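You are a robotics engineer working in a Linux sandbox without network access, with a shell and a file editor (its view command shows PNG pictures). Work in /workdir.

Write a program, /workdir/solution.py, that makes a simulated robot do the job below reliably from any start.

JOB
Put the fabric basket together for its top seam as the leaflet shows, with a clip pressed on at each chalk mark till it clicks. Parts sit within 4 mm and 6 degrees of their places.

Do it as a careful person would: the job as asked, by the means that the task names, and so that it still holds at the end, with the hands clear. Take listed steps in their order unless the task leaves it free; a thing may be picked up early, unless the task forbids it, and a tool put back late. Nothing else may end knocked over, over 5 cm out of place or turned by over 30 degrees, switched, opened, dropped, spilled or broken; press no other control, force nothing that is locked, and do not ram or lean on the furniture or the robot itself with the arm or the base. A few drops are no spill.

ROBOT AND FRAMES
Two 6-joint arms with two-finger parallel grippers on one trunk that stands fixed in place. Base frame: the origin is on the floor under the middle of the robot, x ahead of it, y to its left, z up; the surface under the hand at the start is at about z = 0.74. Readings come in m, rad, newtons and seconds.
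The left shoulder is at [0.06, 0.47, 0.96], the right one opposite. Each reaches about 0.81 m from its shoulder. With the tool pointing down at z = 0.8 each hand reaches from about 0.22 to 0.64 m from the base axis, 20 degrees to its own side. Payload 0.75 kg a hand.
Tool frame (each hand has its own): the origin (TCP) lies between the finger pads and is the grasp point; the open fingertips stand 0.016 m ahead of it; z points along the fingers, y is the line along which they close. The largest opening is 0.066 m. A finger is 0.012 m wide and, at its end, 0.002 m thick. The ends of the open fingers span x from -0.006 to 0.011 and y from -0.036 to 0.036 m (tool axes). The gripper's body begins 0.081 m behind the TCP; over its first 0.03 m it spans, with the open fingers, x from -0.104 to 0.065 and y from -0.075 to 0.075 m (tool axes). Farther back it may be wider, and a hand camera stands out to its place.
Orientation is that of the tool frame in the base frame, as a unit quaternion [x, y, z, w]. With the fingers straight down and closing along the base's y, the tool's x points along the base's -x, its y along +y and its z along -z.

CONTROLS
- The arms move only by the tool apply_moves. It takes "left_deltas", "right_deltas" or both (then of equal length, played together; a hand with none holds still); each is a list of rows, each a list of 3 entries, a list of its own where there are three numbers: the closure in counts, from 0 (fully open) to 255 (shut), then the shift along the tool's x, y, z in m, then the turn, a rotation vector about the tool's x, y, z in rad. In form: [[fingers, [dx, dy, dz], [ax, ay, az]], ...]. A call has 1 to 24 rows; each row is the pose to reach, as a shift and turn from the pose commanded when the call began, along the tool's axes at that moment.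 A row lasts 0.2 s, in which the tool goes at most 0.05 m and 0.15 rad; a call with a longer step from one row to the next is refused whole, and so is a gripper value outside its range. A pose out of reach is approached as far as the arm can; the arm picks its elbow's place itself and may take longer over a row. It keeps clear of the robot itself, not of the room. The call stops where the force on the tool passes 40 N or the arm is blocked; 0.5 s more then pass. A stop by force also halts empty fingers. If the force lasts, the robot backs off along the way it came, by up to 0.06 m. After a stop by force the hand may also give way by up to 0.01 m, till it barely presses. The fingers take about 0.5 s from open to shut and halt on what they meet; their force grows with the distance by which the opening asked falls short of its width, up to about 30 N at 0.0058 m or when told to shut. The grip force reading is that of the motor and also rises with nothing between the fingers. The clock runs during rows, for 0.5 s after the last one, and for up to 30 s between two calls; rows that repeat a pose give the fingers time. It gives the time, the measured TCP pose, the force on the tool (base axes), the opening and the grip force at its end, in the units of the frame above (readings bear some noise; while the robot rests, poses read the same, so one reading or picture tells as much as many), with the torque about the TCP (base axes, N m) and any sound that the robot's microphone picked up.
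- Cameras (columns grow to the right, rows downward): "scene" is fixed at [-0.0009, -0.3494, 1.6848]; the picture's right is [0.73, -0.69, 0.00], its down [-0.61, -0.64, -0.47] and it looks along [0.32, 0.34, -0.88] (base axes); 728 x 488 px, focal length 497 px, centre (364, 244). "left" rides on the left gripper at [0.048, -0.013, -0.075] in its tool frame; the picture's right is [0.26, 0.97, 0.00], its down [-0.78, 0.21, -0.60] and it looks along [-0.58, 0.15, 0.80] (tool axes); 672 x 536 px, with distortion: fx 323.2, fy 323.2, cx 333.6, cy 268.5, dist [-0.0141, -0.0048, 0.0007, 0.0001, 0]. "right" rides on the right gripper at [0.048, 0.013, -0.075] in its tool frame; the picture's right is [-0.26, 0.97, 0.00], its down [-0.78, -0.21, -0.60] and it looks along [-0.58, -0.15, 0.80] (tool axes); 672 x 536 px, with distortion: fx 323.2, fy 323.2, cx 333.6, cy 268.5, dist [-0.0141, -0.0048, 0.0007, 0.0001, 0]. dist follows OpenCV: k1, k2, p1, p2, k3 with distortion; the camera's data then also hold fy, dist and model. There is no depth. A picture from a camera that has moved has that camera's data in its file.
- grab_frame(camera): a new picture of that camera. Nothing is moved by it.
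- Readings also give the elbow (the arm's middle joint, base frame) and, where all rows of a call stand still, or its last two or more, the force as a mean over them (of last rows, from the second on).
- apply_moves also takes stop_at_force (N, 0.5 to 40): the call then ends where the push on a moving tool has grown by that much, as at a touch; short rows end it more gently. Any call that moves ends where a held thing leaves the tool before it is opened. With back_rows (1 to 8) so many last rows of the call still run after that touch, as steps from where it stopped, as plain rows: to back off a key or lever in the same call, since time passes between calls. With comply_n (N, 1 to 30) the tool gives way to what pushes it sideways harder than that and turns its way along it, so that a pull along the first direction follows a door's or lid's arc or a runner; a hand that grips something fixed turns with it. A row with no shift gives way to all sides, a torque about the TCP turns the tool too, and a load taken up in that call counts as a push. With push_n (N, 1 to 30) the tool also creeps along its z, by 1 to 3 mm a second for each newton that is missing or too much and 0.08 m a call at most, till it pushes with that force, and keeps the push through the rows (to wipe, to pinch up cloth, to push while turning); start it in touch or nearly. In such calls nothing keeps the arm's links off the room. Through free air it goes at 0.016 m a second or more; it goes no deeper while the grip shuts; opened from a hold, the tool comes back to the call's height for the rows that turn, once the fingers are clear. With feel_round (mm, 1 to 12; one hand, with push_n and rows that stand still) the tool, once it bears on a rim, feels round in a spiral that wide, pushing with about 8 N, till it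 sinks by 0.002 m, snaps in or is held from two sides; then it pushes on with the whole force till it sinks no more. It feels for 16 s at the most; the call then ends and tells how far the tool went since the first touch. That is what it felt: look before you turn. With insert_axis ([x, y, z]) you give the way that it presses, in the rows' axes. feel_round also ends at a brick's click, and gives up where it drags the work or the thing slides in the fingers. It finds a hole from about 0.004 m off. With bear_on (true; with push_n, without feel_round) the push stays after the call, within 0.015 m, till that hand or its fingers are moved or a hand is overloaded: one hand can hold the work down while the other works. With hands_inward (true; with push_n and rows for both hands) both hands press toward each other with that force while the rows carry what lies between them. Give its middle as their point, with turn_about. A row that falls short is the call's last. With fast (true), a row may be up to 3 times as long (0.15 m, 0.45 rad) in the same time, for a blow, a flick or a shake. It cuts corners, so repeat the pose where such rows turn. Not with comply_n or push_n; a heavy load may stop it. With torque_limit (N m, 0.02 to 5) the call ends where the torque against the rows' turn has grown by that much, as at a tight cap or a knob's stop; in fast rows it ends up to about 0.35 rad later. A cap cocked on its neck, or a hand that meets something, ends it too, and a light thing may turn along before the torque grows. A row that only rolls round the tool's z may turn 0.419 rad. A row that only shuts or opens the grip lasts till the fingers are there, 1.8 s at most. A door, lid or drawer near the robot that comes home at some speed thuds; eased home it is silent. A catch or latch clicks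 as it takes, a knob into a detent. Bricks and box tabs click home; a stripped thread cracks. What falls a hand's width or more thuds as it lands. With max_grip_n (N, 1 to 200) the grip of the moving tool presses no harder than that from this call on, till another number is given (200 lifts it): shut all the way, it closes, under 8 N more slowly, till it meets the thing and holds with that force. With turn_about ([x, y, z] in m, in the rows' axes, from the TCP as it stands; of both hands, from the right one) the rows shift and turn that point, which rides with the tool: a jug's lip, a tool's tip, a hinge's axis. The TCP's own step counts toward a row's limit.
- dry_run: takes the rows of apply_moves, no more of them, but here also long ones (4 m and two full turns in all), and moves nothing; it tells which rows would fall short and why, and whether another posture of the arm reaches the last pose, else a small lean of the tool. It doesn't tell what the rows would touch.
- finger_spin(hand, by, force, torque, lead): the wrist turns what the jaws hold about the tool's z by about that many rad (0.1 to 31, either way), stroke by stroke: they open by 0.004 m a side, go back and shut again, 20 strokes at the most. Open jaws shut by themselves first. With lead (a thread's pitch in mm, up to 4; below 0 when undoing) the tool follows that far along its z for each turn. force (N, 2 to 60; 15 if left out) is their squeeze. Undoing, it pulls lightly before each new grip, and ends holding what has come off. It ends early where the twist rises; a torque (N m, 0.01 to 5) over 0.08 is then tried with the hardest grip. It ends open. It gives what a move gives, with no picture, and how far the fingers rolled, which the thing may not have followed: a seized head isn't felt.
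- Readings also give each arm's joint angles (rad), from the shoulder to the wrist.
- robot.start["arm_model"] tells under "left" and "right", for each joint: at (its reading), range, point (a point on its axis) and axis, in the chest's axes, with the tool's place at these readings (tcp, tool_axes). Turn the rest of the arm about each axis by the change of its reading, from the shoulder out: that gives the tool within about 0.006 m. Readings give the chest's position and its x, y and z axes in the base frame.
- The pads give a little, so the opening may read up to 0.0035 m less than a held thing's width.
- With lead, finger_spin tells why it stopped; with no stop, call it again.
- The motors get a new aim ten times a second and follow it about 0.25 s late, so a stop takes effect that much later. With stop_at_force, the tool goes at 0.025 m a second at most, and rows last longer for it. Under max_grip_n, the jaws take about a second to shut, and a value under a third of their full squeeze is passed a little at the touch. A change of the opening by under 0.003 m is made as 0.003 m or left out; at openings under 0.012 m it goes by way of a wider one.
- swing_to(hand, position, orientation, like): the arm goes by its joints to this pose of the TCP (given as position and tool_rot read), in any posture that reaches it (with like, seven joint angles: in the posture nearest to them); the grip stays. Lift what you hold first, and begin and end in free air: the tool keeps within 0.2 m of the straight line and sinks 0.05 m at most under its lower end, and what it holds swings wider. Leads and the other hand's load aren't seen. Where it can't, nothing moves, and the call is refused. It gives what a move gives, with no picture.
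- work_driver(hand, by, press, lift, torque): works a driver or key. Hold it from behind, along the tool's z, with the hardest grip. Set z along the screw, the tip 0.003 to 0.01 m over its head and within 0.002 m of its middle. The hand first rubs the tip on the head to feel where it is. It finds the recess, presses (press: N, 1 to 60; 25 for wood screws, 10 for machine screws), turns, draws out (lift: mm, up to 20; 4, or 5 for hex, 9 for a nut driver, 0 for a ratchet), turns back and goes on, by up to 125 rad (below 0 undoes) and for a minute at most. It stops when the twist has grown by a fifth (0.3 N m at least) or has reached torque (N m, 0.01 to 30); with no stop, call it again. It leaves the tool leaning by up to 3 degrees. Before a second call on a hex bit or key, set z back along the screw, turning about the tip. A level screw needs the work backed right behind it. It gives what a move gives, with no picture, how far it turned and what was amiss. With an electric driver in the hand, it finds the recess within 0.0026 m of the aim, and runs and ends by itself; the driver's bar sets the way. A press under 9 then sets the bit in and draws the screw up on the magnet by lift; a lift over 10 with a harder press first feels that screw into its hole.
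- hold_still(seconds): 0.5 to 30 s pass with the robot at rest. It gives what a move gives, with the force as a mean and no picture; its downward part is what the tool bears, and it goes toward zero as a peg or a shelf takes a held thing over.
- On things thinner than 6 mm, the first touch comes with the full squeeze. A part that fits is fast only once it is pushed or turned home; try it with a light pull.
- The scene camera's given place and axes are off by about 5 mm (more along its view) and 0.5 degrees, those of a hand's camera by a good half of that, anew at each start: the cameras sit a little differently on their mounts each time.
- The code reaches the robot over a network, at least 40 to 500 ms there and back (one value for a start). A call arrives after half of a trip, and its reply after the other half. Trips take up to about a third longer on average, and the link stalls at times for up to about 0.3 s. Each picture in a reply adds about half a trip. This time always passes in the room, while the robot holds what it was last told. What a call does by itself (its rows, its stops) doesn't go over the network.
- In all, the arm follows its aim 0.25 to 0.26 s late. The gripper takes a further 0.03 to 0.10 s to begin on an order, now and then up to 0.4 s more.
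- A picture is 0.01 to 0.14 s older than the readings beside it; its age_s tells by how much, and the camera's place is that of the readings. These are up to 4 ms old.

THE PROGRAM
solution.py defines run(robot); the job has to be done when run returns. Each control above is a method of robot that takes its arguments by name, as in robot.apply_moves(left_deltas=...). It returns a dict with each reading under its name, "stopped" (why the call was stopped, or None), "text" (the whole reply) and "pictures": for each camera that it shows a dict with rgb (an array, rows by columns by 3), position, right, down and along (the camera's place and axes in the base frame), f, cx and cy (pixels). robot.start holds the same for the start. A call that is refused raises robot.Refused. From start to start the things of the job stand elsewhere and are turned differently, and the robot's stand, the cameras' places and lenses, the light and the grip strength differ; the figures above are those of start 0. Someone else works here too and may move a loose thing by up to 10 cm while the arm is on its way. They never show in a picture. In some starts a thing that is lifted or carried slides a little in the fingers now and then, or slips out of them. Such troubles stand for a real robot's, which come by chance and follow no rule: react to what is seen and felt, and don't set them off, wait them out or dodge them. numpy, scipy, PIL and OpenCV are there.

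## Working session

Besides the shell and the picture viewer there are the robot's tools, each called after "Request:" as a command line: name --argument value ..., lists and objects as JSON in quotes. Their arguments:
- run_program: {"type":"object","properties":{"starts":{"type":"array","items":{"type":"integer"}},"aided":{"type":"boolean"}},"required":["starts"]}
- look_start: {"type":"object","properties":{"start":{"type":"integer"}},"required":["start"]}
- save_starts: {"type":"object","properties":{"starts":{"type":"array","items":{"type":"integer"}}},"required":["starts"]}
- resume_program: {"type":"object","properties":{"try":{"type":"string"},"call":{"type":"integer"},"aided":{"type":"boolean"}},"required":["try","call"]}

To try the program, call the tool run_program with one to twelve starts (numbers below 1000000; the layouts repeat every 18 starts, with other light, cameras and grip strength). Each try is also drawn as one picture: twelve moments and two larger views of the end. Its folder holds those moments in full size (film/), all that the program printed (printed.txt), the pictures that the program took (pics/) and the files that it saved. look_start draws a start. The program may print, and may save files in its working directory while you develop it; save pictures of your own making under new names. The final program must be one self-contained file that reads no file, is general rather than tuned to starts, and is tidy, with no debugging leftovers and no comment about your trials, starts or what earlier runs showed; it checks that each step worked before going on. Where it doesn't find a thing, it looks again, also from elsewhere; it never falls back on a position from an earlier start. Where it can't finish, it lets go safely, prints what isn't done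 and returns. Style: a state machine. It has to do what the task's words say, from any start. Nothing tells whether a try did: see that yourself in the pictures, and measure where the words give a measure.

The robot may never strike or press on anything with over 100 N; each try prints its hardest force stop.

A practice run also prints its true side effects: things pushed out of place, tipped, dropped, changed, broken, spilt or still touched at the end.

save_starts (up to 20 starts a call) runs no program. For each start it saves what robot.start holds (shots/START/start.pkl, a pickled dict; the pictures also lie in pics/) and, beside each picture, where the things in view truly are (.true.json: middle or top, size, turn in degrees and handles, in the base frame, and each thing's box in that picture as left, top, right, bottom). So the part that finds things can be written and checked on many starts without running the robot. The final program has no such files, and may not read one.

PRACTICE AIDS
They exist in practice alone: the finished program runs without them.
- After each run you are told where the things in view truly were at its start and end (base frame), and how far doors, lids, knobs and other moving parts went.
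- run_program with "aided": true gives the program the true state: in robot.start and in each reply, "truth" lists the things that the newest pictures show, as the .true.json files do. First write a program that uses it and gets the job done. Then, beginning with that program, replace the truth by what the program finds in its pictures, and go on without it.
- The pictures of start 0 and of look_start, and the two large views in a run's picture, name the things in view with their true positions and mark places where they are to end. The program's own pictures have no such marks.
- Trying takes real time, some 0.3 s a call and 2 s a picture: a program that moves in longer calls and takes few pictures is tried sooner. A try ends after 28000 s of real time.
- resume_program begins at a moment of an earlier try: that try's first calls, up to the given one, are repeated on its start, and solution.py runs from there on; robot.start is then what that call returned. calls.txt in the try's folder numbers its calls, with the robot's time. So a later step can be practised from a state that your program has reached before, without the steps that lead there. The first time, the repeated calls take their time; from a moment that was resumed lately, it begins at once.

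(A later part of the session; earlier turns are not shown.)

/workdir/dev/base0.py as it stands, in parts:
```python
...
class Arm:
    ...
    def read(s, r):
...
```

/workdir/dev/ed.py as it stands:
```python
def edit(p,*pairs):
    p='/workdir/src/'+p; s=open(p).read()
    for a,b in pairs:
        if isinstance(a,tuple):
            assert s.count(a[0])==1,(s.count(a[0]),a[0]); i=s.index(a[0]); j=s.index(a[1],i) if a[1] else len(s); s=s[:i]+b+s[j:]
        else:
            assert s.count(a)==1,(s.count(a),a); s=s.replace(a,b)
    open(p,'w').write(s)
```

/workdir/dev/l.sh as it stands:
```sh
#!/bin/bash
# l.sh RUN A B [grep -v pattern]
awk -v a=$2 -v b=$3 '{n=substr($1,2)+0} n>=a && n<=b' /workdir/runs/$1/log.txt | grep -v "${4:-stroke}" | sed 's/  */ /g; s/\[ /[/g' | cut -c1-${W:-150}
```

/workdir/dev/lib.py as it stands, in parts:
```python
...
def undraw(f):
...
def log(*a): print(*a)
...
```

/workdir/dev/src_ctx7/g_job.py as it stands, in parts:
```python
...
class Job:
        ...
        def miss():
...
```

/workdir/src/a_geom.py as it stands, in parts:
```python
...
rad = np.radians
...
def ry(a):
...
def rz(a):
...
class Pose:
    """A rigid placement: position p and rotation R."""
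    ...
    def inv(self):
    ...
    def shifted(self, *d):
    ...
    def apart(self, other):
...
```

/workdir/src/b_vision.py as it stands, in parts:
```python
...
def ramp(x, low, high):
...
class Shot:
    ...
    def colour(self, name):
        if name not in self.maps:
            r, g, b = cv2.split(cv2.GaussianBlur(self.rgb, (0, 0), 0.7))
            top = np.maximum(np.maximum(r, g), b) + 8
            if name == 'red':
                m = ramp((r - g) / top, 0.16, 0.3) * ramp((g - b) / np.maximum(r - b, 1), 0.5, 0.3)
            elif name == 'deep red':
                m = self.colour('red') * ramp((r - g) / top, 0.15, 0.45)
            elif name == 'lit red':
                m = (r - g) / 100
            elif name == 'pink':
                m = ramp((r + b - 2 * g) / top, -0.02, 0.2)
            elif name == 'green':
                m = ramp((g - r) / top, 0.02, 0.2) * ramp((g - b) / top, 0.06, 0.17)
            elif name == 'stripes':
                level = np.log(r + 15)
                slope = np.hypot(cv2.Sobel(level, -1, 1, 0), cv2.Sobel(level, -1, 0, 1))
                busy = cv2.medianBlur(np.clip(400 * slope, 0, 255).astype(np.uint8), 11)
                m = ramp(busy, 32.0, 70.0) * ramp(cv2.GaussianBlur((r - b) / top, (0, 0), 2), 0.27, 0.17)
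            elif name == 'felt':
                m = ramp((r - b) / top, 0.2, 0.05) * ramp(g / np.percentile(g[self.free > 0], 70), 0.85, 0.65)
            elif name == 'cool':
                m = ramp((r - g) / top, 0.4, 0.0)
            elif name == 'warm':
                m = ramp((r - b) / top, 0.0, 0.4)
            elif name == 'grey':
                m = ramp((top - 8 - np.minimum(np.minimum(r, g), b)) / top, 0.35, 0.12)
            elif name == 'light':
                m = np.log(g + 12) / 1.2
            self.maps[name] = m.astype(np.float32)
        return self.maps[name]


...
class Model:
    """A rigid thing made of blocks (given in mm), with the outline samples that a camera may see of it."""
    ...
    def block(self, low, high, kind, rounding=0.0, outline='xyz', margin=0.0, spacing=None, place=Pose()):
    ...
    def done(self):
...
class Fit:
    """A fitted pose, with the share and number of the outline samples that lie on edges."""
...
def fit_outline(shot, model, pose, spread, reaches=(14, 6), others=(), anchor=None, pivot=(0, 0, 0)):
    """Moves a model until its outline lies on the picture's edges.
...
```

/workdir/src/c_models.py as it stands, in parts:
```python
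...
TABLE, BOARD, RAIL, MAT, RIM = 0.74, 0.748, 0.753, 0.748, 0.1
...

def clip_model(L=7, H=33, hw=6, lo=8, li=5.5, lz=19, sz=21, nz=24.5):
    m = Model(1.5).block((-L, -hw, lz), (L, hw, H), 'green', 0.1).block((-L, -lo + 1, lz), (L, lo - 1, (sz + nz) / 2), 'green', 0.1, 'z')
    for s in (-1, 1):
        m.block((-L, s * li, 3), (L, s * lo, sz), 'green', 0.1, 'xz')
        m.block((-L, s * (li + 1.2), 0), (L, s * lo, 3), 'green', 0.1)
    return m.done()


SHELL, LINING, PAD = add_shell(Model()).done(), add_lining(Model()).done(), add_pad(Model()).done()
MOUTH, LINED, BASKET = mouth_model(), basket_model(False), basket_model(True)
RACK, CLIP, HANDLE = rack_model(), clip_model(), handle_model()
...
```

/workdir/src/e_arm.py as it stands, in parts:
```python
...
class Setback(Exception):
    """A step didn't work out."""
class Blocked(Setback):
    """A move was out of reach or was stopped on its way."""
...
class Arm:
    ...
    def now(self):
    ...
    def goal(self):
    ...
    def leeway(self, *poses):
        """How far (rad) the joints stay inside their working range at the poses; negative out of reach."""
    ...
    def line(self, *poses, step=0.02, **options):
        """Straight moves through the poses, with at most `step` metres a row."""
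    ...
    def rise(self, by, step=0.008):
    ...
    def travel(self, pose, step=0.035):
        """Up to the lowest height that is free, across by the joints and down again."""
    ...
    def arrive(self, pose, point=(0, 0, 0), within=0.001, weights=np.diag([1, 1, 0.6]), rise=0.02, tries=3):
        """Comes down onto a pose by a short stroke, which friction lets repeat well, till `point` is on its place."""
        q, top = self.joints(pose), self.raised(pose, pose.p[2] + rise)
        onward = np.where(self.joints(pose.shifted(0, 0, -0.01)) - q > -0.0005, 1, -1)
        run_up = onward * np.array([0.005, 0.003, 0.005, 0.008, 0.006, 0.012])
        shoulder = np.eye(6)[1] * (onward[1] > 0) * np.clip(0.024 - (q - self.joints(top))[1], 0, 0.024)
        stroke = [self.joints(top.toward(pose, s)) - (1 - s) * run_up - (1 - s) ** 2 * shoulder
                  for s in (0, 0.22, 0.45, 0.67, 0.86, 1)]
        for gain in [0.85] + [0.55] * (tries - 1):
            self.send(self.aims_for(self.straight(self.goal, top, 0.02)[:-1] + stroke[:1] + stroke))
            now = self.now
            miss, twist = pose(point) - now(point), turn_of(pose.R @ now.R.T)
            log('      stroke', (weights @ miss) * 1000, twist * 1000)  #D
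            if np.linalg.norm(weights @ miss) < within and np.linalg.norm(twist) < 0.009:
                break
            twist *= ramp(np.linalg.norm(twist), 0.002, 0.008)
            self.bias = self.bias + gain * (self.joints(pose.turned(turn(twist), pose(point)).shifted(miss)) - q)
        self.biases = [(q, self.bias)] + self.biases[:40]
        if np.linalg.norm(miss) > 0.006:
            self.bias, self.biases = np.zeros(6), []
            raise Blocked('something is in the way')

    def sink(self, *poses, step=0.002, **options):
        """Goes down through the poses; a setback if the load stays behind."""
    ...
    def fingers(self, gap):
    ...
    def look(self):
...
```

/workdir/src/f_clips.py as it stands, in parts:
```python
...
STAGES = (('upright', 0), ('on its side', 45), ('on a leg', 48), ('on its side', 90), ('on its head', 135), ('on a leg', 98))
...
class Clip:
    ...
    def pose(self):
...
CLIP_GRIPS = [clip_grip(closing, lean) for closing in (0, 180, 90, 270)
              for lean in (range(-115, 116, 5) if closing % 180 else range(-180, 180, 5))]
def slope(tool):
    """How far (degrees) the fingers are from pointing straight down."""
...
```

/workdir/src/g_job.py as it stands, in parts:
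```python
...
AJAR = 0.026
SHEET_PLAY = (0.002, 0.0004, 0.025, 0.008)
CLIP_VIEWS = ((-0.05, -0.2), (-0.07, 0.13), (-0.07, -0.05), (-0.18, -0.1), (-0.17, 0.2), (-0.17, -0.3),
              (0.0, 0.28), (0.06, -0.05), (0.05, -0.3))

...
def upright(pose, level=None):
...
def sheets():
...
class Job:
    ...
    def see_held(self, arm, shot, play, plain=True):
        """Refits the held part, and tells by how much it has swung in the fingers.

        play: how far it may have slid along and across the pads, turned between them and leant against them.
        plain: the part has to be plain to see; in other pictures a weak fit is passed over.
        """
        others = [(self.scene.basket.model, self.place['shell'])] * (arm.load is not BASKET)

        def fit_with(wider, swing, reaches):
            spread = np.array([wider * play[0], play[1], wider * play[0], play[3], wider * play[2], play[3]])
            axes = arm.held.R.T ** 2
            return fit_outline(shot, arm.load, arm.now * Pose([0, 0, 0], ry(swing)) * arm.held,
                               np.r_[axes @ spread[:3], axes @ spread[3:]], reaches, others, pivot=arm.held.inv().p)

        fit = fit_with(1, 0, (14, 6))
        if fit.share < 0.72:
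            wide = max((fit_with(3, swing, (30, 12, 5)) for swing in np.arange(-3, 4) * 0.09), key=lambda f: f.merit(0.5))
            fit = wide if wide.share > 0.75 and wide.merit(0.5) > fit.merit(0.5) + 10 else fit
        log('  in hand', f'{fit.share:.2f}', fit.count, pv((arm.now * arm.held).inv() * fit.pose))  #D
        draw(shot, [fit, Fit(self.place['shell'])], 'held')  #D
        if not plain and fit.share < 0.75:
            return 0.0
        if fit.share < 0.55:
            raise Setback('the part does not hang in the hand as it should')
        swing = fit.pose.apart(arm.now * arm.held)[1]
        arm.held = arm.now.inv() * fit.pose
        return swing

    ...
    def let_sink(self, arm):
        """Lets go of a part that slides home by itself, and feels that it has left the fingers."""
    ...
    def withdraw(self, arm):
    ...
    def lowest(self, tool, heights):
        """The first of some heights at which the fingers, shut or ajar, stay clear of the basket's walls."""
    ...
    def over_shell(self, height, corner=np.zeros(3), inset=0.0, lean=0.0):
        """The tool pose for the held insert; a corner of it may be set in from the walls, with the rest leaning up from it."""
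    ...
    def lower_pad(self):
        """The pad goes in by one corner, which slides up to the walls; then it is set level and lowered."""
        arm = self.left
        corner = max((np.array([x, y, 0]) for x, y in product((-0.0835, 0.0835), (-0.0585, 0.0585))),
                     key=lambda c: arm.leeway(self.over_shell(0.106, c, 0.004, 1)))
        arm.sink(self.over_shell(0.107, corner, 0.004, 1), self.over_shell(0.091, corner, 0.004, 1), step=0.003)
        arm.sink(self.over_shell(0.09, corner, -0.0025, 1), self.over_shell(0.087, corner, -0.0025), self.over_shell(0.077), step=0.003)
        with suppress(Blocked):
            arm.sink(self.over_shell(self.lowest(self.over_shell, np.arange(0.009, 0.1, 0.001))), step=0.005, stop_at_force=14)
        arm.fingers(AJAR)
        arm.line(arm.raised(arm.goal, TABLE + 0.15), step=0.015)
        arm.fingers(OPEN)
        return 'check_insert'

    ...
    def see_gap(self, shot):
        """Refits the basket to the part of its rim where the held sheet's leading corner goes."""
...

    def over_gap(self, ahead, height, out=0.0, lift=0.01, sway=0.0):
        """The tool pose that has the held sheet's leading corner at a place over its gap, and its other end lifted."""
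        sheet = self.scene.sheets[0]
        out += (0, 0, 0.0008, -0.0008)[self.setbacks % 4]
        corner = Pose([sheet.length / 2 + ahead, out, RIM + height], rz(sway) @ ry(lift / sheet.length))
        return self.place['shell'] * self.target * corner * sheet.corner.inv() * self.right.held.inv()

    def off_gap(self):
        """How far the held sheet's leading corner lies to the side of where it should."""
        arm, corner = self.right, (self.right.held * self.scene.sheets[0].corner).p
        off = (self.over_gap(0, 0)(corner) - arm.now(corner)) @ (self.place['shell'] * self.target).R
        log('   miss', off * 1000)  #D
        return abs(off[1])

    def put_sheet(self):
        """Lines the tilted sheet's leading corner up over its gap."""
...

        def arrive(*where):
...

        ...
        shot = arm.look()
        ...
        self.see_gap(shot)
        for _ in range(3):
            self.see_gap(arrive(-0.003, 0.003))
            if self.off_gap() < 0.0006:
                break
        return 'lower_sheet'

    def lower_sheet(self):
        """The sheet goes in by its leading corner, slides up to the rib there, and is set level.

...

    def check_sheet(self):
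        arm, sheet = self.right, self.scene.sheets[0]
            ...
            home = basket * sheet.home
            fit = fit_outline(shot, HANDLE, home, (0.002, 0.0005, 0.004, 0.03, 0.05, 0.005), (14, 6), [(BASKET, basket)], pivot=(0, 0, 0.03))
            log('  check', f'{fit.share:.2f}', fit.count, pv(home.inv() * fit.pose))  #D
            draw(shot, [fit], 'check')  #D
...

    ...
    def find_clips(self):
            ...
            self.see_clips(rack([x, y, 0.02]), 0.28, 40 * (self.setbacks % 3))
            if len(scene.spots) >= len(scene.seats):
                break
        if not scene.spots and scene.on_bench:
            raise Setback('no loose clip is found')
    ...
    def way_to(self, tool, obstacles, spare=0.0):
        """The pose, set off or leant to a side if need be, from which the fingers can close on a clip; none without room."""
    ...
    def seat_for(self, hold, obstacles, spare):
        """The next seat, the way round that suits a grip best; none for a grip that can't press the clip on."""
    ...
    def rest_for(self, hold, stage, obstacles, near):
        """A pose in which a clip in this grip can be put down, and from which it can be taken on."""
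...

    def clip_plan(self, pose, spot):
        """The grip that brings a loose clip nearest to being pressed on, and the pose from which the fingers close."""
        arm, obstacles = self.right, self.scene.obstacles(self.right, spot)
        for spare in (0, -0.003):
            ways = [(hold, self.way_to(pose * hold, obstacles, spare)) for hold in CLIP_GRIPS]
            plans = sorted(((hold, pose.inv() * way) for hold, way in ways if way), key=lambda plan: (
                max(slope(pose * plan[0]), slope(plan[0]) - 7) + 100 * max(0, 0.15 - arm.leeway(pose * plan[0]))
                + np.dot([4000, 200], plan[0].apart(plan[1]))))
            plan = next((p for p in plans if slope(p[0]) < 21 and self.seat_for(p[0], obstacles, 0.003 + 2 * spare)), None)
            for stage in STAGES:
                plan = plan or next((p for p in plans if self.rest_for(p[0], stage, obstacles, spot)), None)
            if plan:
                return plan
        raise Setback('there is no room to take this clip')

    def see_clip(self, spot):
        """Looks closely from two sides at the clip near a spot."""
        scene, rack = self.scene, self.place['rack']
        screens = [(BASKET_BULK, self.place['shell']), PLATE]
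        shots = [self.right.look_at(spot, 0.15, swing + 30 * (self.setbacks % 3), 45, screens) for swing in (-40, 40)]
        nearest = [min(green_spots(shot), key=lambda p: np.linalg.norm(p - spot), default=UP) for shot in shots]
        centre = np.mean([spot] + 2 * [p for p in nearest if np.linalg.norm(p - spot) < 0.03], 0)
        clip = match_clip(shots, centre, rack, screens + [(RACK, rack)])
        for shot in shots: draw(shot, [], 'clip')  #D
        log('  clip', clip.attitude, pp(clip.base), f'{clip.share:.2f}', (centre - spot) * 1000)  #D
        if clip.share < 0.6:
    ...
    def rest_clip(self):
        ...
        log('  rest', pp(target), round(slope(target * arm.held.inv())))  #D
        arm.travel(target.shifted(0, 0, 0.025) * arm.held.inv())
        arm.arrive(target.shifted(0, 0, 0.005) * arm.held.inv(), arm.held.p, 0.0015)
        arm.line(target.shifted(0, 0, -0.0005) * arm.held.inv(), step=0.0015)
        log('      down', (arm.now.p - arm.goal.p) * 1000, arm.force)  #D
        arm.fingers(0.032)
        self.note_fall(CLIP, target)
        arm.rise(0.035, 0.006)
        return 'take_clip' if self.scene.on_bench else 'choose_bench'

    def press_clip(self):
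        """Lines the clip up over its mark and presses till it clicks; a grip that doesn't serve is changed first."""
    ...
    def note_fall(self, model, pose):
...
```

```bash
cd /workdir; cat > dev/t77.py <<'E'
exec(open('/workdir/dev/lib.py').read())
import re
from multiprocessing import Pool
cases=[]
for run in sorted(glob.glob('runs/03[138]_*')):
    if not os.path.exists(run+'/log.txt'): continue
    for l in open(run+'/log.txt'):
        m=re.match(r'\[(\d+)\]\s+mouth (\S+)',l)
        if m and os.path.exists(f'{run}/d{int(m[1]):04d}_held.pkl'): cases.append((run,int(m[1]),float(m[2])))
def cues(sh):
    r,g,b=cv2.split(cv2.GaussianBlur(sh.rgb,(0,0),0.7))
    return {'r-g':(r-g)/100,'logr':np.log(r+12)/1.0,'r-.5g':(r-.5*g)/100,'log(r-.4g)':np.log(np.maximum(r-.4*g,0)+12)/1.0}
def one(c):
    run,n,share=c
    sh,(pose,)=undraw(f'{run}/d{n:04d}_basket.pkl'); _,(lin,_)=undraw(f'{run}/d{n:04d}_held.pkl')
    rng=np.random.default_rng(n); out={}
    offs=[rng.normal(0,0.003,3)*[1,1,0] for _ in range(3)]
    for name,m in cues(sh).items():
        sh.maps['lit red']=m.astype(np.float32); res=[]
        for off in offs:
            before=upright(pose,TABLE)*Pose(off); outward=np.sign(before.inv()(sh.camera.p))*[1,1,0]
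            fit=max((fit_outline(sh,MOUTH,before*Pose(far*outward),(0.008,0.008,0.002,0.008,0.008,0.03),reaches,[(LINING,lin)],before) for far,reaches in ((0,(5,)),(0.004,(12,5)),(0.008,(30,12,5)))),key=Fit.merit)
            corner=outward*[.09,.065,0]+[0,0,.1]
            res.append((np.linalg.norm((fit.pose(corner)-pose(corner))[:2])*1000,fit.share))
        out[name]=res
    return out
with Pool(os.cpu_count()) as p: R=p.map(one,cases)
print(len(cases))
for name in R[0]:
    e=np.array([[x[0] for x in r[name]] for r in R]); s=np.array([[x[1] for x in r[name]] for r in R])
    print(name,'median',np.median(e).round(2),'n>1.3',(e>1.3).sum(),'share<.75',(s<.75).sum(),'mean share',s.mean().round(3))
    print('   ',[(c[0][5:8]+c[0][14:],c[1],e[i].round(1).tolist()) for i,c in enumerate(cases) if e[i].max()>1.3])
E
nproc; time OMP_NUM_THREADS=1 OPENBLAS_NUM_THREADS=1 python3 dev/t77.py
```

```text
2
89
r-g median 0.02 n>1.3 39 share<.75 23 mean share 0.884
    [('03137', 39, [0.0, 3.9, 5.7]), ('03142', 36, [0.0, 1.9, 0.0]), ('03148', 44, [7.1, 7.1, 7.1]), ('03148', 51, [14.9, 8.1, 4.3]), ('03148', 58, [6.5, 6.5, 6.5]), ('03148', 65, [0.6, 15.3, 0.5]), ('03148', 72, [0.1, 14.9, 3.4]), ('03148', 79, [15.2, 3.9, 1.7]), ('03148', 86, [9.2, 14.8, 0.3]), ('03148', 93, [15.1, 1.8, 2.5]), ('03337', 50, [0.1, 7.9, 0.1]), ('03337', 56, [0.0, 0.0, 6.3]), ('03339', 34, [5.5, 0.0, 0.0]), ('03340', 37, [0.3, 0.3, 7.8]), ('03347', 33, [0.1, 1.9, 0.2]), ('03353', 37, [0.0, 0.0, 7.8]), ('03856', 37, [0.0, 0.1, 8.3]), ('03857', 44, [3.1, 0.5, 0.0]), ('03857', 51, [0.0, 0.0, 5.4]), ('03857', 59, [2.8, 1.6, 0.3]), ('03857', 77, [0.0, 5.1, 5.1]), ('03858', 37, [0.0, 0.0, 7.9]), ('03862', 37, [0.0, 0.0, 8.6]), ('03870', 40, [0.7, 5.4, 0.0])]
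logr median 0.07 n>1.3 62 share<.75 41 mean share 0.87
    [('03138', 33, [1.9, 1.9, 1.9]), ('03139', 31, [0.1, 0.1, 1.9]), ('03142', 36, [0.2, 1.9, 0.2]), ('03148', 44, [7.1, 7.1, 7.1]), ('03148', 51, [1.9, 3.8, 7.3]), ('03148', 58, [7.2, 7.2, 7.2]), ('03148', 65, [3.7, 14.1, 0.6]), ('03148', 72, [3.4, 13.8, 3.4]), ('03148', 79, [13.7, 5.7, 4.0]), ('03148', 86, [2.9, 13.5, 0.3]), ('03148', 93, [13.1, 1.8, 4.8]), ('03152', 38, [1.8, 1.8, 1.8]), ('03340', 37, [1.2, 1.2, 8.0]), ('03347', 33, [0.5, 2.0, 0.5]), ('03348', 36, [1.6, 0.1, 0.1]), ('03353', 37, [0.0, 0.0, 24.4]), ('03856', 37, [1.3, 1.3, 7.9]), ('03857', 40, [1.1, 3.1, 0.1]), ('03857', 44, [5.4, 5.3, 5.3]), ('03857', 47, [2.4, 2.6, 2.5]), ('03857', 51, [2.7, 3.1, 5.9]), ('03857', 55, [5.1, 5.1, 5.1]), ('03857', 59, [6.2, 3.0, 3.0]), ('03857', 63, [7.0, 3.8, 2.4]), ('03857', 66, [2.7, 2.7, 3.3]), ('03858', 37, [0.1, 3.0, 8.0]), ('03862', 37, [0.0, 0.0, 12.1])]
r-.5g median 0.05 n>1.3 50 share<.75 37 mean share 0.871
    [('03138', 33, [0.2, 1.6, 0.1]), ('03142', 36, [0.1, 1.9, 0.1]), ('03148', 44, [7.1, 7.1, 7.1]), ('03148', 51, [1.7, 1.2, 4.3]), ('03148', 58, [6.5, 6.5, 6.5]), ('03148', 65, [3.8, 3.5, 0.9]), ('03148', 72, [0.5, 13.7, 3.4]), ('03148', 79, [3.1, 4.1, 4.0]), ('03148', 86, [2.9, 13.8, 0.5]), ('03148', 93, [6.2, 1.8, 4.7]), ('03340', 37, [0.7, 0.9, 8.1]), ('03347', 33, [2.0, 2.0, 2.0]), ('03353', 37, [0.0, 0.0, 24.6]), ('03856', 37, [0.6, 1.2, 8.2]), ('03857', 44, [5.2, 5.3, 5.2]), ('03857', 47, [2.5, 2.6, 2.6]), ('03857', 51, [2.9, 3.1, 5.4]), ('03857', 55, [5.0, 3.8, 3.8]), ('03857', 59, [6.2, 3.0, 3.0]), ('03857', 63, [2.4, 2.3, 2.3]), ('03857', 66, [2.6, 2.8, 0.8]), ('03858', 37, [0.1, 0.1, 7.8]), ('03862', 37, [0.0, 0.0, 7.8])]
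log(r-.4g) median 0.07 n>1.3 57 share<.75 43 mean share 0.87
    [('03138', 33, [0.1, 1.9, 1.9]), ('03148', 44, [7.1, 7.1, 7.1]), ('03148', 51, [1.9, 1.0, 7.2]), ('03148', 58, [7.2, 7.2, 7.2]), ('03148', 65, [3.8, 3.6, 0.5]), ('03148', 72, [3.4, 13.9, 3.4]), ('03148', 79, [2.2, 5.7, 4.0]), ('03148', 86, [2.9, 13.6, 0.3]), ('03148', 93, [2.5, 1.8, 4.7]), ('03152', 38, [1.8, 1.8, 1.8]), ('03340', 37, [1.2, 1.2, 8.1]), ('03347', 33, [0.5, 2.0, 0.5]), ('03353', 37, [0.0, 0.0, 24.3]), ('03856', 37, [1.3, 1.3, 7.9]), ('03857', 40, [2.8, 2.8, 0.0]), ('03857', 44, [5.3, 5.4, 5.3]), ('03857', 47, [2.5, 2.6, 2.6]), ('03857', 51, [2.9, 3.1, 5.4]), ('03857', 55, [5.1, 5.1, 5.1]), ('03857', 59, [6.2, 2.9, 3.0]), ('03857', 63, [7.1, 2.4, 2.4]), ('03857', 66, [2.7, 2.7, 2.5]), ('03858', 37, [0.1, 3.0, 8.0]), ('03862', 37, [0.0, 0.0, 7.9])]
real	1m2.535s
user	2m1.452s
sys	0m1.074s
```

```bash
cd /workdir; sed -i "s/return {'r-g'.*/return {'r-g':(r-g)\/100,'r-.7g':(r-.7*g)\/100,'r-.5g':(r-.5*g)\/100,'r-.5g\/70':(r-.5*g)\/70}/; s/if m and os.path/if m and '031_start48' not in run and os.path/" dev/t77.py; sed -i "s/    print('   ',\[(c\[0\]\[5:8\].*/    print('   57',[(c[1],e[i].round(1).tolist(),s[i].round(2).tolist()) for i,c in enumerate(cases) if '57' in c[0]]); k=np.array(['57' not in c[0] for c in cases]); print('   others',(e[k]>1.3).sum(),(s[k]<.75).sum(),((e[k]>1.3)\&(s[k]>.75)).sum(),((e[k]<1.3)\&(s[k]<.75)).sum())/" dev/t77.py; time OMP_NUM_THREADS=1 OPENBLAS_NUM_THREADS=1 python3 dev/t77.py
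```

```text
79
r-g median 0.02 n>1.3 19 share<.75 11 mean share 0.906
   57 [(40, [0.0, 0.0, 0.0], [0.81, 0.81, 0.81]), (44, [3.1, 0.5, 0.0], [0.83, 0.85, 0.91]), (47, [0.0, 0.0, 0.0], [0.88, 0.88, 0.88]), (51, [0.0, 0.0, 5.4], [0.83, 0.83, 0.91]), (55, [0.0, 0.0, 0.0], [0.86, 0.86, 0.86]), (59, [2.8, 1.6, 0.3], [0.43, 0.84, 0.83]), (63, [0.0, 0.0, 0.0], [0.92, 0.93, 0.92]), (66, [0.0, 0.0, 0.1], [0.86, 0.85, 0.85]), (74, [0.0, 0.0, 0.0], [0.77, 0.79, 0.77]), (77, [0.0, 5.1, 5.1], [0.94, 0.88, 0.88])]
   others 13 10 6 3
r-.7g median 0.03 n>1.3 23 share<.75 19 mean share 0.896
   57 [(40, [0.1, 0.1, 0.0], [0.85, 0.86, 0.84]), (44, [5.3, 5.3, 5.3], [0.9, 0.91, 0.91]), (47, [0.7, 2.6, 2.5], [0.6, 0.58, 0.58]), (51, [0.5, 0.4, 5.4], [0.65, 0.65, 0.91]), (55, [3.8, 3.8, 3.8], [0.83, 0.82, 0.82]), (59, [5.7, 3.8, 3.0], [0.0, 0.0, 0.0]), (63, [2.4, 0.1, 0.1], [0.68, 0.68, 0.68]), (66, [0.3, 0.3, 0.5], [0.69, 0.69, 0.72]), (74, [0.0, 0.0, 0.0], [0.79, 0.81, 0.81]), (77, [0.0, 0.0, 0.1], [0.94, 0.92, 0.94])]
   others 10 5 5 0
r-.5g median 0.04 n>1.3 30 share<.75 21 mean share 0.901
   57 [(40, [0.0, 0.0, 0.0], [0.84, 0.84, 0.86]), (44, [5.2, 5.3, 5.2], [0.91, 0.91, 0.91]), (47, [2.5, 2.6, 2.6], [0.61, 0.61, 0.61]), (51, [2.9, 3.1, 5.4], [0.58, 0.59, 0.91]), (55, [5.0, 3.8, 3.8], [0.66, 0.82, 0.82]), (59, [6.2, 3.0, 3.0], [0.94, 0.47, 0.54]), (63, [2.4, 2.3, 2.3], [0.66, 0.66, 0.59]), (66, [2.6, 2.8, 0.8], [0.62, 0.61, 0.62]), (74, [0.0, 0.0, 0.0], [0.82, 0.82, 0.82]), (77, [0.1, 0.0, 0.1], [0.91, 0.9, 0.91])]
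   others 10 7 5 2
r-.5g/70 median 0.04 n>1.3 29 share<.75 19 mean share 0.904
   57 [(40, [0.0, 0.0, 0.0], [0.84, 0.82, 0.85]), (44, [5.3, 5.2, 5.2], [0.9, 0.9, 0.91]), (47, [2.5, 2.6, 2.6], [0.66, 0.66, 0.66]), (51, [3.0, 3.0, 5.5], [0.64, 0.67, 0.91]), (55, [5.0, 3.7, 3.8], [0.66, 0.83, 0.82]), (59, [6.2, 2.9, 2.9], [0.94, 0.15, 0.19]), (63, [2.4, 0.6, 2.3], [0.68, 0.7, 0.66]), (66, [2.6, 2.6, 0.6], [0.7, 0.68, 0.7]), (74, [0.1, 0.1, 0.0], [0.83, 0.82, 0.79]), (77, [0.0, 0.0, 0.0], [0.92, 0.91, 0.92])]
   others 10 5 5 0
real	0m42.245s
user	1m18.954s
sys	0m0.822s
```

```bash
cd /workdir; for r in runs/038_* runs/033_*; do awk '/STATE put_sheet|STATE put_insert/{f=1;s=$3} f&&/in hand/{print s,$4; f=0}' $r/log.txt; done | sort -k1,1 -k2,2n | awk '{n[$1]++; if($2<0.86) a[$1]=a[$1]" "$2} END{for(k in n) print k,n[k],a[k]}'; for r in runs/038_* runs/033_*; do awk '/STATE lower_sheet/{k++;f=1} f&&/in hand/{if(k<=4)print $4; f=0}' $r/log.txt; done | sort -n | head -12 | tr '\n' ' '
```

```text
put_insert 58  0.32 0.32 0.33 0.34 0.34 0.34 0.34 0.36 0.37 0.59 0.76 0.77 0.78 0.82 0.85 0.85
put_sheet 145  0.21 0.23 0.23 0.23 0.24 0.25 0.27 0.28 0.81
0.53 0.79 0.79 0.79 0.80 0.83 0.83 0.84 0.84 0.86 0.87 0.87 
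```

```bash
cd /workdir; cat > /tmp/e1.py <<'E'
exec(open('dev/ed.py').read())
edit('b_vision.py',("m = (r - g) / 100","m = (r - g / 2) / 70"),
 ("""            elif name == 'grey':
                m = ramp((top - 8 - np.minimum(np.minimum(r, g), b)) / top, 0.35, 0.12)
""",""))
edit('c_models.py',(("def clip_model(","SHELL, LINING, PAD ="),'''def clip_model():
    m = Model(1.5).block((-7, -6, 19), (7, 6, 33), 'green', 0.1).block((-7, -7, 19), (7, 7, 22.75), 'green', 0.1, 'z')
    for s in (-1, 1):
        m.block((-7, s * 5.5, 3), (7, s * 8, 21), 'green', 0.1, 'xz')
        m.block((-7, s * 6.7, 0), (7, s * 8, 3), 'green', 0.1)
    return m.done()


'''))
edit('g_job.py',
 ("SHEET_PLAY = (0.002, 0.0004, 0.025, 0.008)\n","SHEET_PLAY = (0.002, 0.0004, 0.025, 0.008)\nSHEET_TILT = 0.096\n"),
 ("if fit.share < 0.55:\n            raise Setback('the part does not hang","if fit.share < 0.62:\n            raise Setback('the part does not hang"),
 ("for swing in np.arange(-3, 4) * 0.09)","for swing in np.arange(-4, 5) * 0.09)"),
 ("""        arm.sink(self.over_shell(0.09, corner, -0.0025, 1), self.over_shell(0.087, corner, -0.0025), self.over_shell(0.077), step=0.003)
""","""        arm.sink(self.over_shell(0.09, corner, -0.0045, 1), self.over_shell(0.087, corner, -0.0045), self.over_shell(0.077), step=0.003)
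        if self.see_held(arm, arm.look(), (0.002, 0.0006, 0.02, 0.015), False) > rad(4):
            raise Blocked('the pad has caught on the rim')
"""),
 (("    def over_gap(","    def off_gap("),'''    def over_gap(self, ahead, height, out=0.0, tilt=SHEET_TILT, sway=0.0):
        """The tool pose that has the held sheet's leading corner at a place over its gap, and its far end tilted up."""
        sheet = self.scene.sheets[0]
        out += (0, 0, 0.0008, -0.0008)[self.setbacks % 4]
        corner = Pose([sheet.length / 2 + ahead, out, RIM + height], rz(sway) @ ry(tilt))
        return self.place['shell'] * self.target * corner * sheet.corner.inv() * self.right.held.inv()

'''),
 (("    def lower_sheet(","    def check_sheet("),'''    def thread(self, ahead, sway):
        """Lowers the sheet by small steps till its far end is in the gap too; tells whether it has met nothing."""
        arm, sheet = self.right, self.scene.sheets[0]
        arm.line(self.over_gap(ahead, -0.005, sway=sway), step=0.0015)
        for depth in SHEET_TILT * sheet.length + np.array([0.001, 0.004, 0.007, 0.01]):
            arm.line(self.over_gap(ahead, -depth, sway=sway), step=0.0015)
            log('      step', ahead, sway, (arm.now.p - arm.goal.p) * 1000, arm.force)  #D
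            if arm.now.p[2] - arm.goal.p[2] > 0.0012 and arm.force[2] > 5.8:
                return False
        return True

    def lower_sheet(self):
        """The sheet goes in by its leading corner and slides up to the rib there.

        If its far end then meets the rim, it is tried a little to either side. At last it is set level.
        """
        arm, sheet = self.right, self.scene.sheets[0]
        arm.sink(arm.goal.shifted(0, 0, -0.008), step=0.0015)
        threaded = self.thread(0.002, 0) or any(self.thread(0.003, sway) for sway in (0.02, -0.02, 0.04, -0.04))
        shot = arm.look()
        self.see_gap(shot)
        if not threaded or self.see_held(arm, shot, SHEET_PLAY, sheet.model is not HANDLE) > rad(2) or self.off_gap() > 0.003:
            raise Blocked(f'the {sheet.name} has missed its gap')
        depth = self.lowest(lambda d: self.over_gap(0, -d, tilt=0), np.arange(RIM - sheet.level - 0.002, 0, -0.001))
        with suppress(Blocked):
            arm.sink(self.over_gap(0, -0.012 - SHEET_TILT * sheet.length, tilt=0), self.over_gap(0, -depth, tilt=0),
                     step=0.004, stop_at_force=14)
        if sheet.model is not HANDLE:
            self.let_sink(arm)
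        arm.fingers(AJAR)
        self.withdraw(arm)
        return 'check_sheet'

'''),
 ("""            fit = fit_outline(shot, HANDLE, home, (0.002, 0.0005, 0.004, 0.03, 0.05, 0.005), (14, 6), [(BASKET, basket)], pivot=(0, 0, 0.03))
""","""            fit = max((fit_outline(shot, HANDLE, home.shifted(0, 0, z), (0.002, 0.0005, 0.004, 0.03, 0.05, 0.005), (14, 6),
                                   [(BASKET, basket)], pivot=(0, 0, 0.03)) for z in (0, 0.009, 0.018)), key=Fit.merit)
"""),
 ("""        for _ in range(3):
            self.see_gap(arrive(-0.003, 0.003))
            if self.off_gap() < 0.0006:
                break
""","""        for _ in range(3):
            self.see_gap(arrive(-0.003, 0.003))
            if self.off_gap() < 0.0006:
                break
"""),
 (("    def clip_plan(","    def see_clip("),'''    def clip_plan(self, pose, spot):
        """The grip that brings a loose clip nearest to being pressed on, and the pose from which the fingers close.

        A tight grip is put up with if it saves a stage, and the more readily once a clip has been put down.
        """
        arm, obstacles, plans = self.right, self.scene.obstacles(self.right, spot), {}
        for spare in (0, -0.003):
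            ways = [(hold, self.way_to(pose * hold, obstacles, spare)) for hold in CLIP_GRIPS]
            plans[spare] = sorted(((hold, pose.inv() * way) for hold, way in ways if way), key=lambda plan: (
                max(slope(pose * plan[0]), slope(plan[0]) - 7) + 100 * max(0, 0.15 - arm.leeway(pose * plan[0]))
                + np.dot([4000, 200], plan[0].apart(plan[1]))))

        def serves(hold, stage, spare):
            if stage < 0:
                return slope(hold) < 21 and self.seat_for(hold, obstacles, 0.003 + 2 * spare)
            return self.rest_for(hold, STAGES[stage], obstacles, spot)

        tight = 500 if self.effort < 4 else 150
        for stage, spare in sorted(product(range(-1, len(STAGES)), plans), key=lambda x: x[0] - tight * x[1]):
            plan = next((p for p in plans[spare] if serves(p[0], stage, spare)), None)
            if plan:
                return plan
        raise Setback('there is no room to take this clip')

'''),
 ("""        self.note_fall(CLIP, target)
        arm.rise(0.035, 0.006)
""","""        self.note_fall(CLIP, target)
        if self.effort > 15:
            self.scene.spots.append(self.scene.spots.pop(0))
        arm.rise(0.035, 0.006)
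"""))
E
python3 /tmp/e1.py && python3 dev/mk.py && python3 dev/names.py; grep -n "lift=" src/*.py; grep -n "'grey'" src/*.py
```

```text
2125 lines
attr? shot __dict__ 2085
unused run
unused __mul__
unused __call__
unused __getattr__
```

```bash
cd /workdir; grep -n "SETBACK" runs/038_start{60,59,62}/log.txt | cut -c1-160; n=$(grep "SETBACK in rest_clip" runs/038_start60/log.txt | head -1 | sed 's/^\[\([0-9]*\)\].*/\1/'); W=170 dev/l.sh 038_start60 $((n-18)) $((n+22)) zzz
```

```text
runs/038_start60/log.txt:81:[86] SETBACK in check_insert: the pad sat too high
runs/038_start60/log.txt:333:[321] SETBACK in lower_sheet: it does not go in
runs/038_start60/log.txt:459:[441] SETBACK in rest_clip: stopped in row 8 (right hand): the force on the tool passed its limit at 42 N (the readings are from af
runs/038_start60/log.txt:466:[446] SETBACK in rest_clip: something is in the way
runs/038_start60/log.txt:480:[463] SETBACK in take_clip: the clip is no longer there
runs/038_start59/log.txt:80:[84] SETBACK in check_insert: the pad sat too high
runs/038_start59/log.txt:334:[320] SETBACK in lower_sheet: it does not go in
runs/038_start59/log.txt:354:[336] SETBACK in lower_sheet: the handle has missed its gap
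runs/038_start59/log.txt:556:[529] SETBACK in press_clip: the clip does not come over its mark
runs/038_start62/log.txt:382:[370] SETBACK in press_clip: the basket is not where it was
[424] STATE take_clip t=846
[429] match [('on a leg', -58, 0, 0.9), ('on a leg', 123, 0, 0.84), ('on its side', -146, 0, 0.73), ('on a leg', -54, 0, 0.89), ('on a leg', -66, 0, 0.84), ('on a leg', 1
[429] clip on a leg [336.21 -169.05 740. ] yaw -58.5 lean [0. 0.] 0.90 [-9.25 2.06 0. ]
[429] grip [0. 14. 22.] rot [69.28 -69.28 69.28] 9 90
[432] stroke [-1.14 1.06 0.35] [5.82 0.31 -2.35]
[433] pinpoint 0.87 [0.75 -0.19 -3.46]
[433] before [336.83 -167.21 737.16] yaw -58.5 lean [0. -0.] 0.90
[434] stroke [1.01 1.03 0.31] [5.56 3.83 0.23]
[435] stroke [0.01 0.29 -0.17] [3.21 -0.52 -4.34]
[436] grasp [0. 14. 22.] rot [69.28 -69.28 69.28] [0.73 -0.74 -0.78] rot [-0.03 0.02 0.15] 0.0134
[437] STATE press_clip t=872
[437] STATE rest_clip t=872
[437] rest [391.85 -12.29 751.24] yaw -75.0 lean [-54.66 -14.65] 9
[439] stroke [-7.1 -5.59 -13.96] [-29.07 25.59 -0.98]
[440] stroke [-8.15 -7.11 -12.79] [-35.16 24.87 0.71]
[441] ## stopped in row 8 (right hand): the force on the tool passed its limit at 42 N (the readings are from after the stop); the commanded pose is now the measured one 
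[441] SETBACK in rest_clip: stopped in row 8 (right hand): the force on the tool passed its limit at 42 N (the readings are from after the stop); the commanded pose is no
[441] STATE recover t=881
[442] STATE rest_clip t=882
[442] rest [391.85 -12.29 751.24] yaw -75.0 lean [-54.66 -14.65] 9
[444] stroke [-5.28 -2.87 -12.03] [-28.91 23.83 5.65]
[445] stroke [-6.35 -5.62 -11.89] [-24.61 20.11 5.13]
[446] stroke [-7.74 -9.1 -11.76] [-30.67 21.25 0.56]
[446] SETBACK in rest_clip: something is in the way
[446] STATE recover t=891
[447] STATE rest_clip t=892
[447] rest [391.85 -12.29 751.24] yaw -75.0 lean [-54.66 -14.65] 9
[449] stroke [-2.35 1.14 0.03] [1.19 0.1 2.22]
[450] stroke [1.03 0.45 -0.12] [-0.84 1.69 4.36]
[451] down [-0.22 0.87 5.34] [0.3 0.2 9.4]
[453] STATE take_clip t=903
[458] match [('on a leg', -81, 0, 0.7), ('on a leg', -81, 0, 0.7), ('on a leg', 101, 0, 0.69), ('on its side', -170, 0, 0.65), ('on a leg', 99, 0, 0.69), ('on a leg', 111
[458] clip on a leg [379.76 -18.64 740. ] yaw -81.0 lean [0. 0.] 0.70 [6.58 -8.26 0. ]
[458] grip [0. 12.65 31.7 ] rot [97.52 -97.52 45.48] 49 50
[462] stroke [0.8 -0.79 -0.14] [-1.1 3.38 2.55]
[463] pinpoint 0.13 [1.85 -0.3 1.09]
[463] before [382.76 -17.14 740. ] yaw -81.0 lean [-0. 0.] 0.52
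[463] SETBACK in take_clip: the clip is no longer there
[463] STATE recover t=925
```

```bash
cd /workdir; grep "spots" runs/038_start60/log.txt | tail -8 | cut -c1-220; ls runs/038_start60/d04[56]*.jpg;  R=runs/038_start60; python3 dev/mont.py -c 2 -s 0.6 $R/d0458_clip.jpg $R/d0463_before.jpg; grep -n "clip o\|clip u" runs/038_start60/log.txt | cut -c1-90
```

```text
[95]   spots [[345.0, -175.0], [342.0, -273.0], [366.0, -205.0]]
[97]   spots [[345.0, -175.0], [342.0, -273.0], [366.0, -205.0], [436.0, -302.0], [461.0, -236.0], [480.0, -122.0], [422.0, -13.0], [503.0, -32.0]]
[346]   spots [[343.0, -178.0], [341.0, -273.0], [432.0, -299.0]]
[348]   spots [[343.0, -178.0], [341.0, -273.0], [432.0, -299.0], [341.0, -159.0], [457.0, -236.0], [476.0, -123.0], [419.0, -14.0], [502.0, -33.0]]
[694]   spots []
[696]   spots [[394.0, -46.0]]
runs/038_start60/d0458_clip.jpg
runs/038_start60/d0463_before.jpg
runs/038_start60/d0469_clip.jpg
97:[101]   clip upright [ 364.09 -211.77  748.  ] yaw 135.0 lean [0. 0.] 0.93 [ 0.54 -4.35
371:[352]   clip upright [ 431.49 -301.54  748.  ] yaw 19.5 lean [0. 0.] 0.92 [ 1.47 -1.66
394:[376]   clip upright [ 337.48 -274.46  740.  ] yaw 46.5 lean [0. 0.] 0.89 [-3.9  -0.76
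420:[403]   clip upright [ 453.27 -233.03  753.  ] yaw 90.0 lean [0. 0.] 0.92 [2.01 7.45 0
445:[429]   clip on a leg [ 336.21 -169.05  740.  ] yaw -58.5 lean [0. 0.] 0.90 [-9.25  2.
475:[458]   clip on a leg [379.76 -18.64 740.  ] yaw -81.0 lean [0. 0.] 0.70 [ 6.58 -8.26 
484:[469]   clip upright [ 473.05 -126.09  748.  ] yaw 84.0 lean [0. 0.] 0.91 [1.84 0.59 0
513:[497]   clip upright [504.71 -35.32 740.  ] yaw 97.5 lean [0. 0.] 0.89 [-1.24 -1.31  0
539:[525]   clip on a leg [420.59 -12.16 740.  ] yaw -177.0 lean [0. 0.] 0.90 [-2.09 -4.49
558:[549]   clip on a leg [345.53   4.3  740.  ] yaw -90.0 lean [ 0. -0.] 0.90 [ -0.9 -11.
572:[569]   clip upright [425.83 -80.29 748.  ] yaw 84.0 lean [0. 0.] 0.90 [4.21 4.17 0.  
603:[600]   clip on a leg [373.44 -22.41 740.  ] yaw -75.0 lean [0. 0.] 0.70 [-6.03 -5.3  
619:[622]   clip on its side [389.92  -6.11 740.  ] yaw -91.5 lean [ 0. -0.] 0.80 [-16.04 
636:[642]   clip on its side [403.23 -14.36 740.  ] yaw -166.5 lean [ 0. -0.] 0.86 [-4.23 
655:[665]   clip upright [402.4  -16.57 740.  ] yaw 9.0 lean [0. 0.] 0.87 [ 1.44 -0.38  0.
687:[700]   clip on its side [393.09 -48.54 740.  ] yaw 15.0 lean [0. 0.] 0.89 [-7.74 -6.4
706:[724]   clip on its side [397.56 -17.74 740.  ] yaw -165.0 lean [ 0. -0.] 0.89 [-8.9  
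722:[744]   clip upright [404.83 -17.34 740.  ] yaw 9.0 lean [0. 0.] 0.88 [ 3.86 -0.95  0.
```

View /workdir/v/a.png

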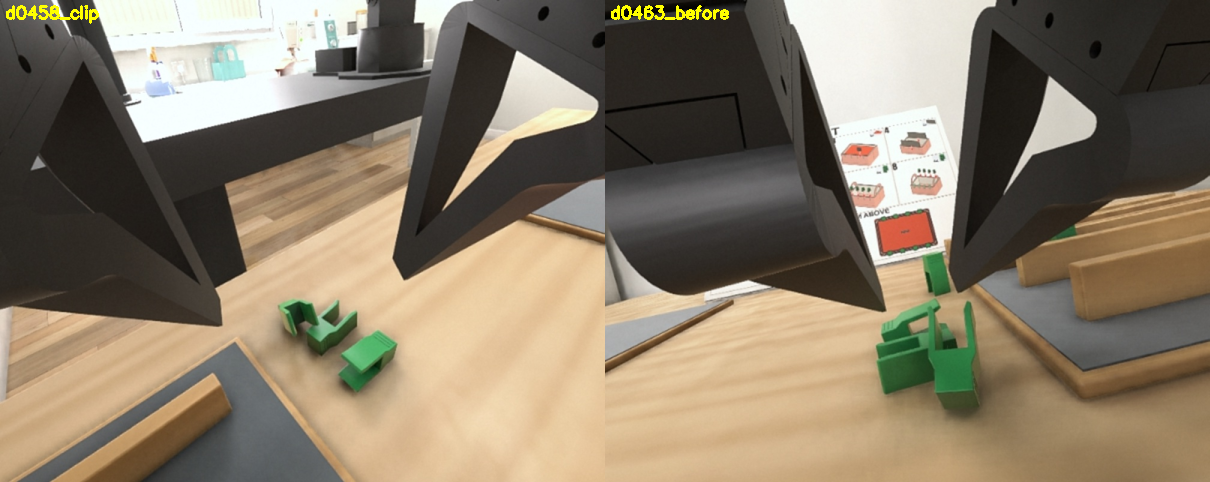

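```bash
cd /workdir; cat > /tmp/e2.py <<'E'
exec(open('dev/ed.py').read())
edit('e_arm.py',("""            if np.linalg.norm(weights @ miss) < within and np.linalg.norm(twist) < 0.009:
                break
""","""            if np.linalg.norm(weights @ miss) < within and np.linalg.norm(twist) < 0.009 or miss[2] < -0.007 and self.force[2] > 9:
                break
"""))
edit('g_job.py',
 ("""            if len(scene.spots) >= len(scene.seats):
                break
""",""),
 ("""        arm.travel(target.shifted(0, 0, 0.025) * arm.held.inv())
        arm.arrive(target.shifted(0, 0, 0.005) * arm.held.inv(), arm.held.p, 0.0015)
""","""        self.note_fall(CLIP, target)
        arm.travel(target.shifted(0, 0, 0.04) * arm.held.inv())
        arm.arrive(target.shifted(0, 0, 0.005) * arm.held.inv(), arm.held.p, 0.0015)
"""),
 ("""        arm.fingers(0.032)
        self.note_fall(CLIP, target)
""","""        arm.fingers(0.032)
"""))
E
python3 /tmp/e2.py; sed -n '/def rest_clip/,/def press_clip/p' src/g_job.py
```

```text
    def rest_clip(self):
        """Puts the clip down to grip it anew; at worst where it lay."""
        arm, obstacles = self.right, self.scene.obstacles(self.right)
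        rests = (self.rest_for(self.planned, stage, obstacles, self.source.p) for stage in STAGES)
        target = next(filter(None, rests), self.source * arm.held)
        log('  rest', pp(target), round(slope(target * arm.held.inv())))  #D
        self.note_fall(CLIP, target)
        arm.travel(target.shifted(0, 0, 0.04) * arm.held.inv())
        arm.arrive(target.shifted(0, 0, 0.005) * arm.held.inv(), arm.held.p, 0.0015)
        arm.line(target.shifted(0, 0, -0.0005) * arm.held.inv(), step=0.0015)
        log('      down', (arm.now.p - arm.goal.p) * 1000, arm.force)  #D
        arm.fingers(0.032)
        if self.effort > 15:
            self.scene.spots.append(self.scene.spots.pop(0))
        arm.rise(0.035, 0.006)
        return 'take_clip' if self.scene.on_bench else 'choose_bench'

    def press_clip(self):
```

```bash
cd /workdir; cat > /tmp/e3.py <<'E'
exec(open('dev/ed.py').read())
edit('g_job.py',
 ("""        self.note_fall(CLIP, target)
        arm.travel(target.shifted(0, 0, 0.04) * arm.held.inv())
""","""        arm.travel(target.shifted(0, 0, 0.025) * arm.held.inv())
        self.note_fall(CLIP, target)
"""))
E
python3 /tmp/e3.py; python3 dev/mk.py && python3 dev/names.py
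```

```text
2123 lines
attr? shot __dict__ 2083
unused run
unused __mul__
unused __call__
unused __getattr__
```

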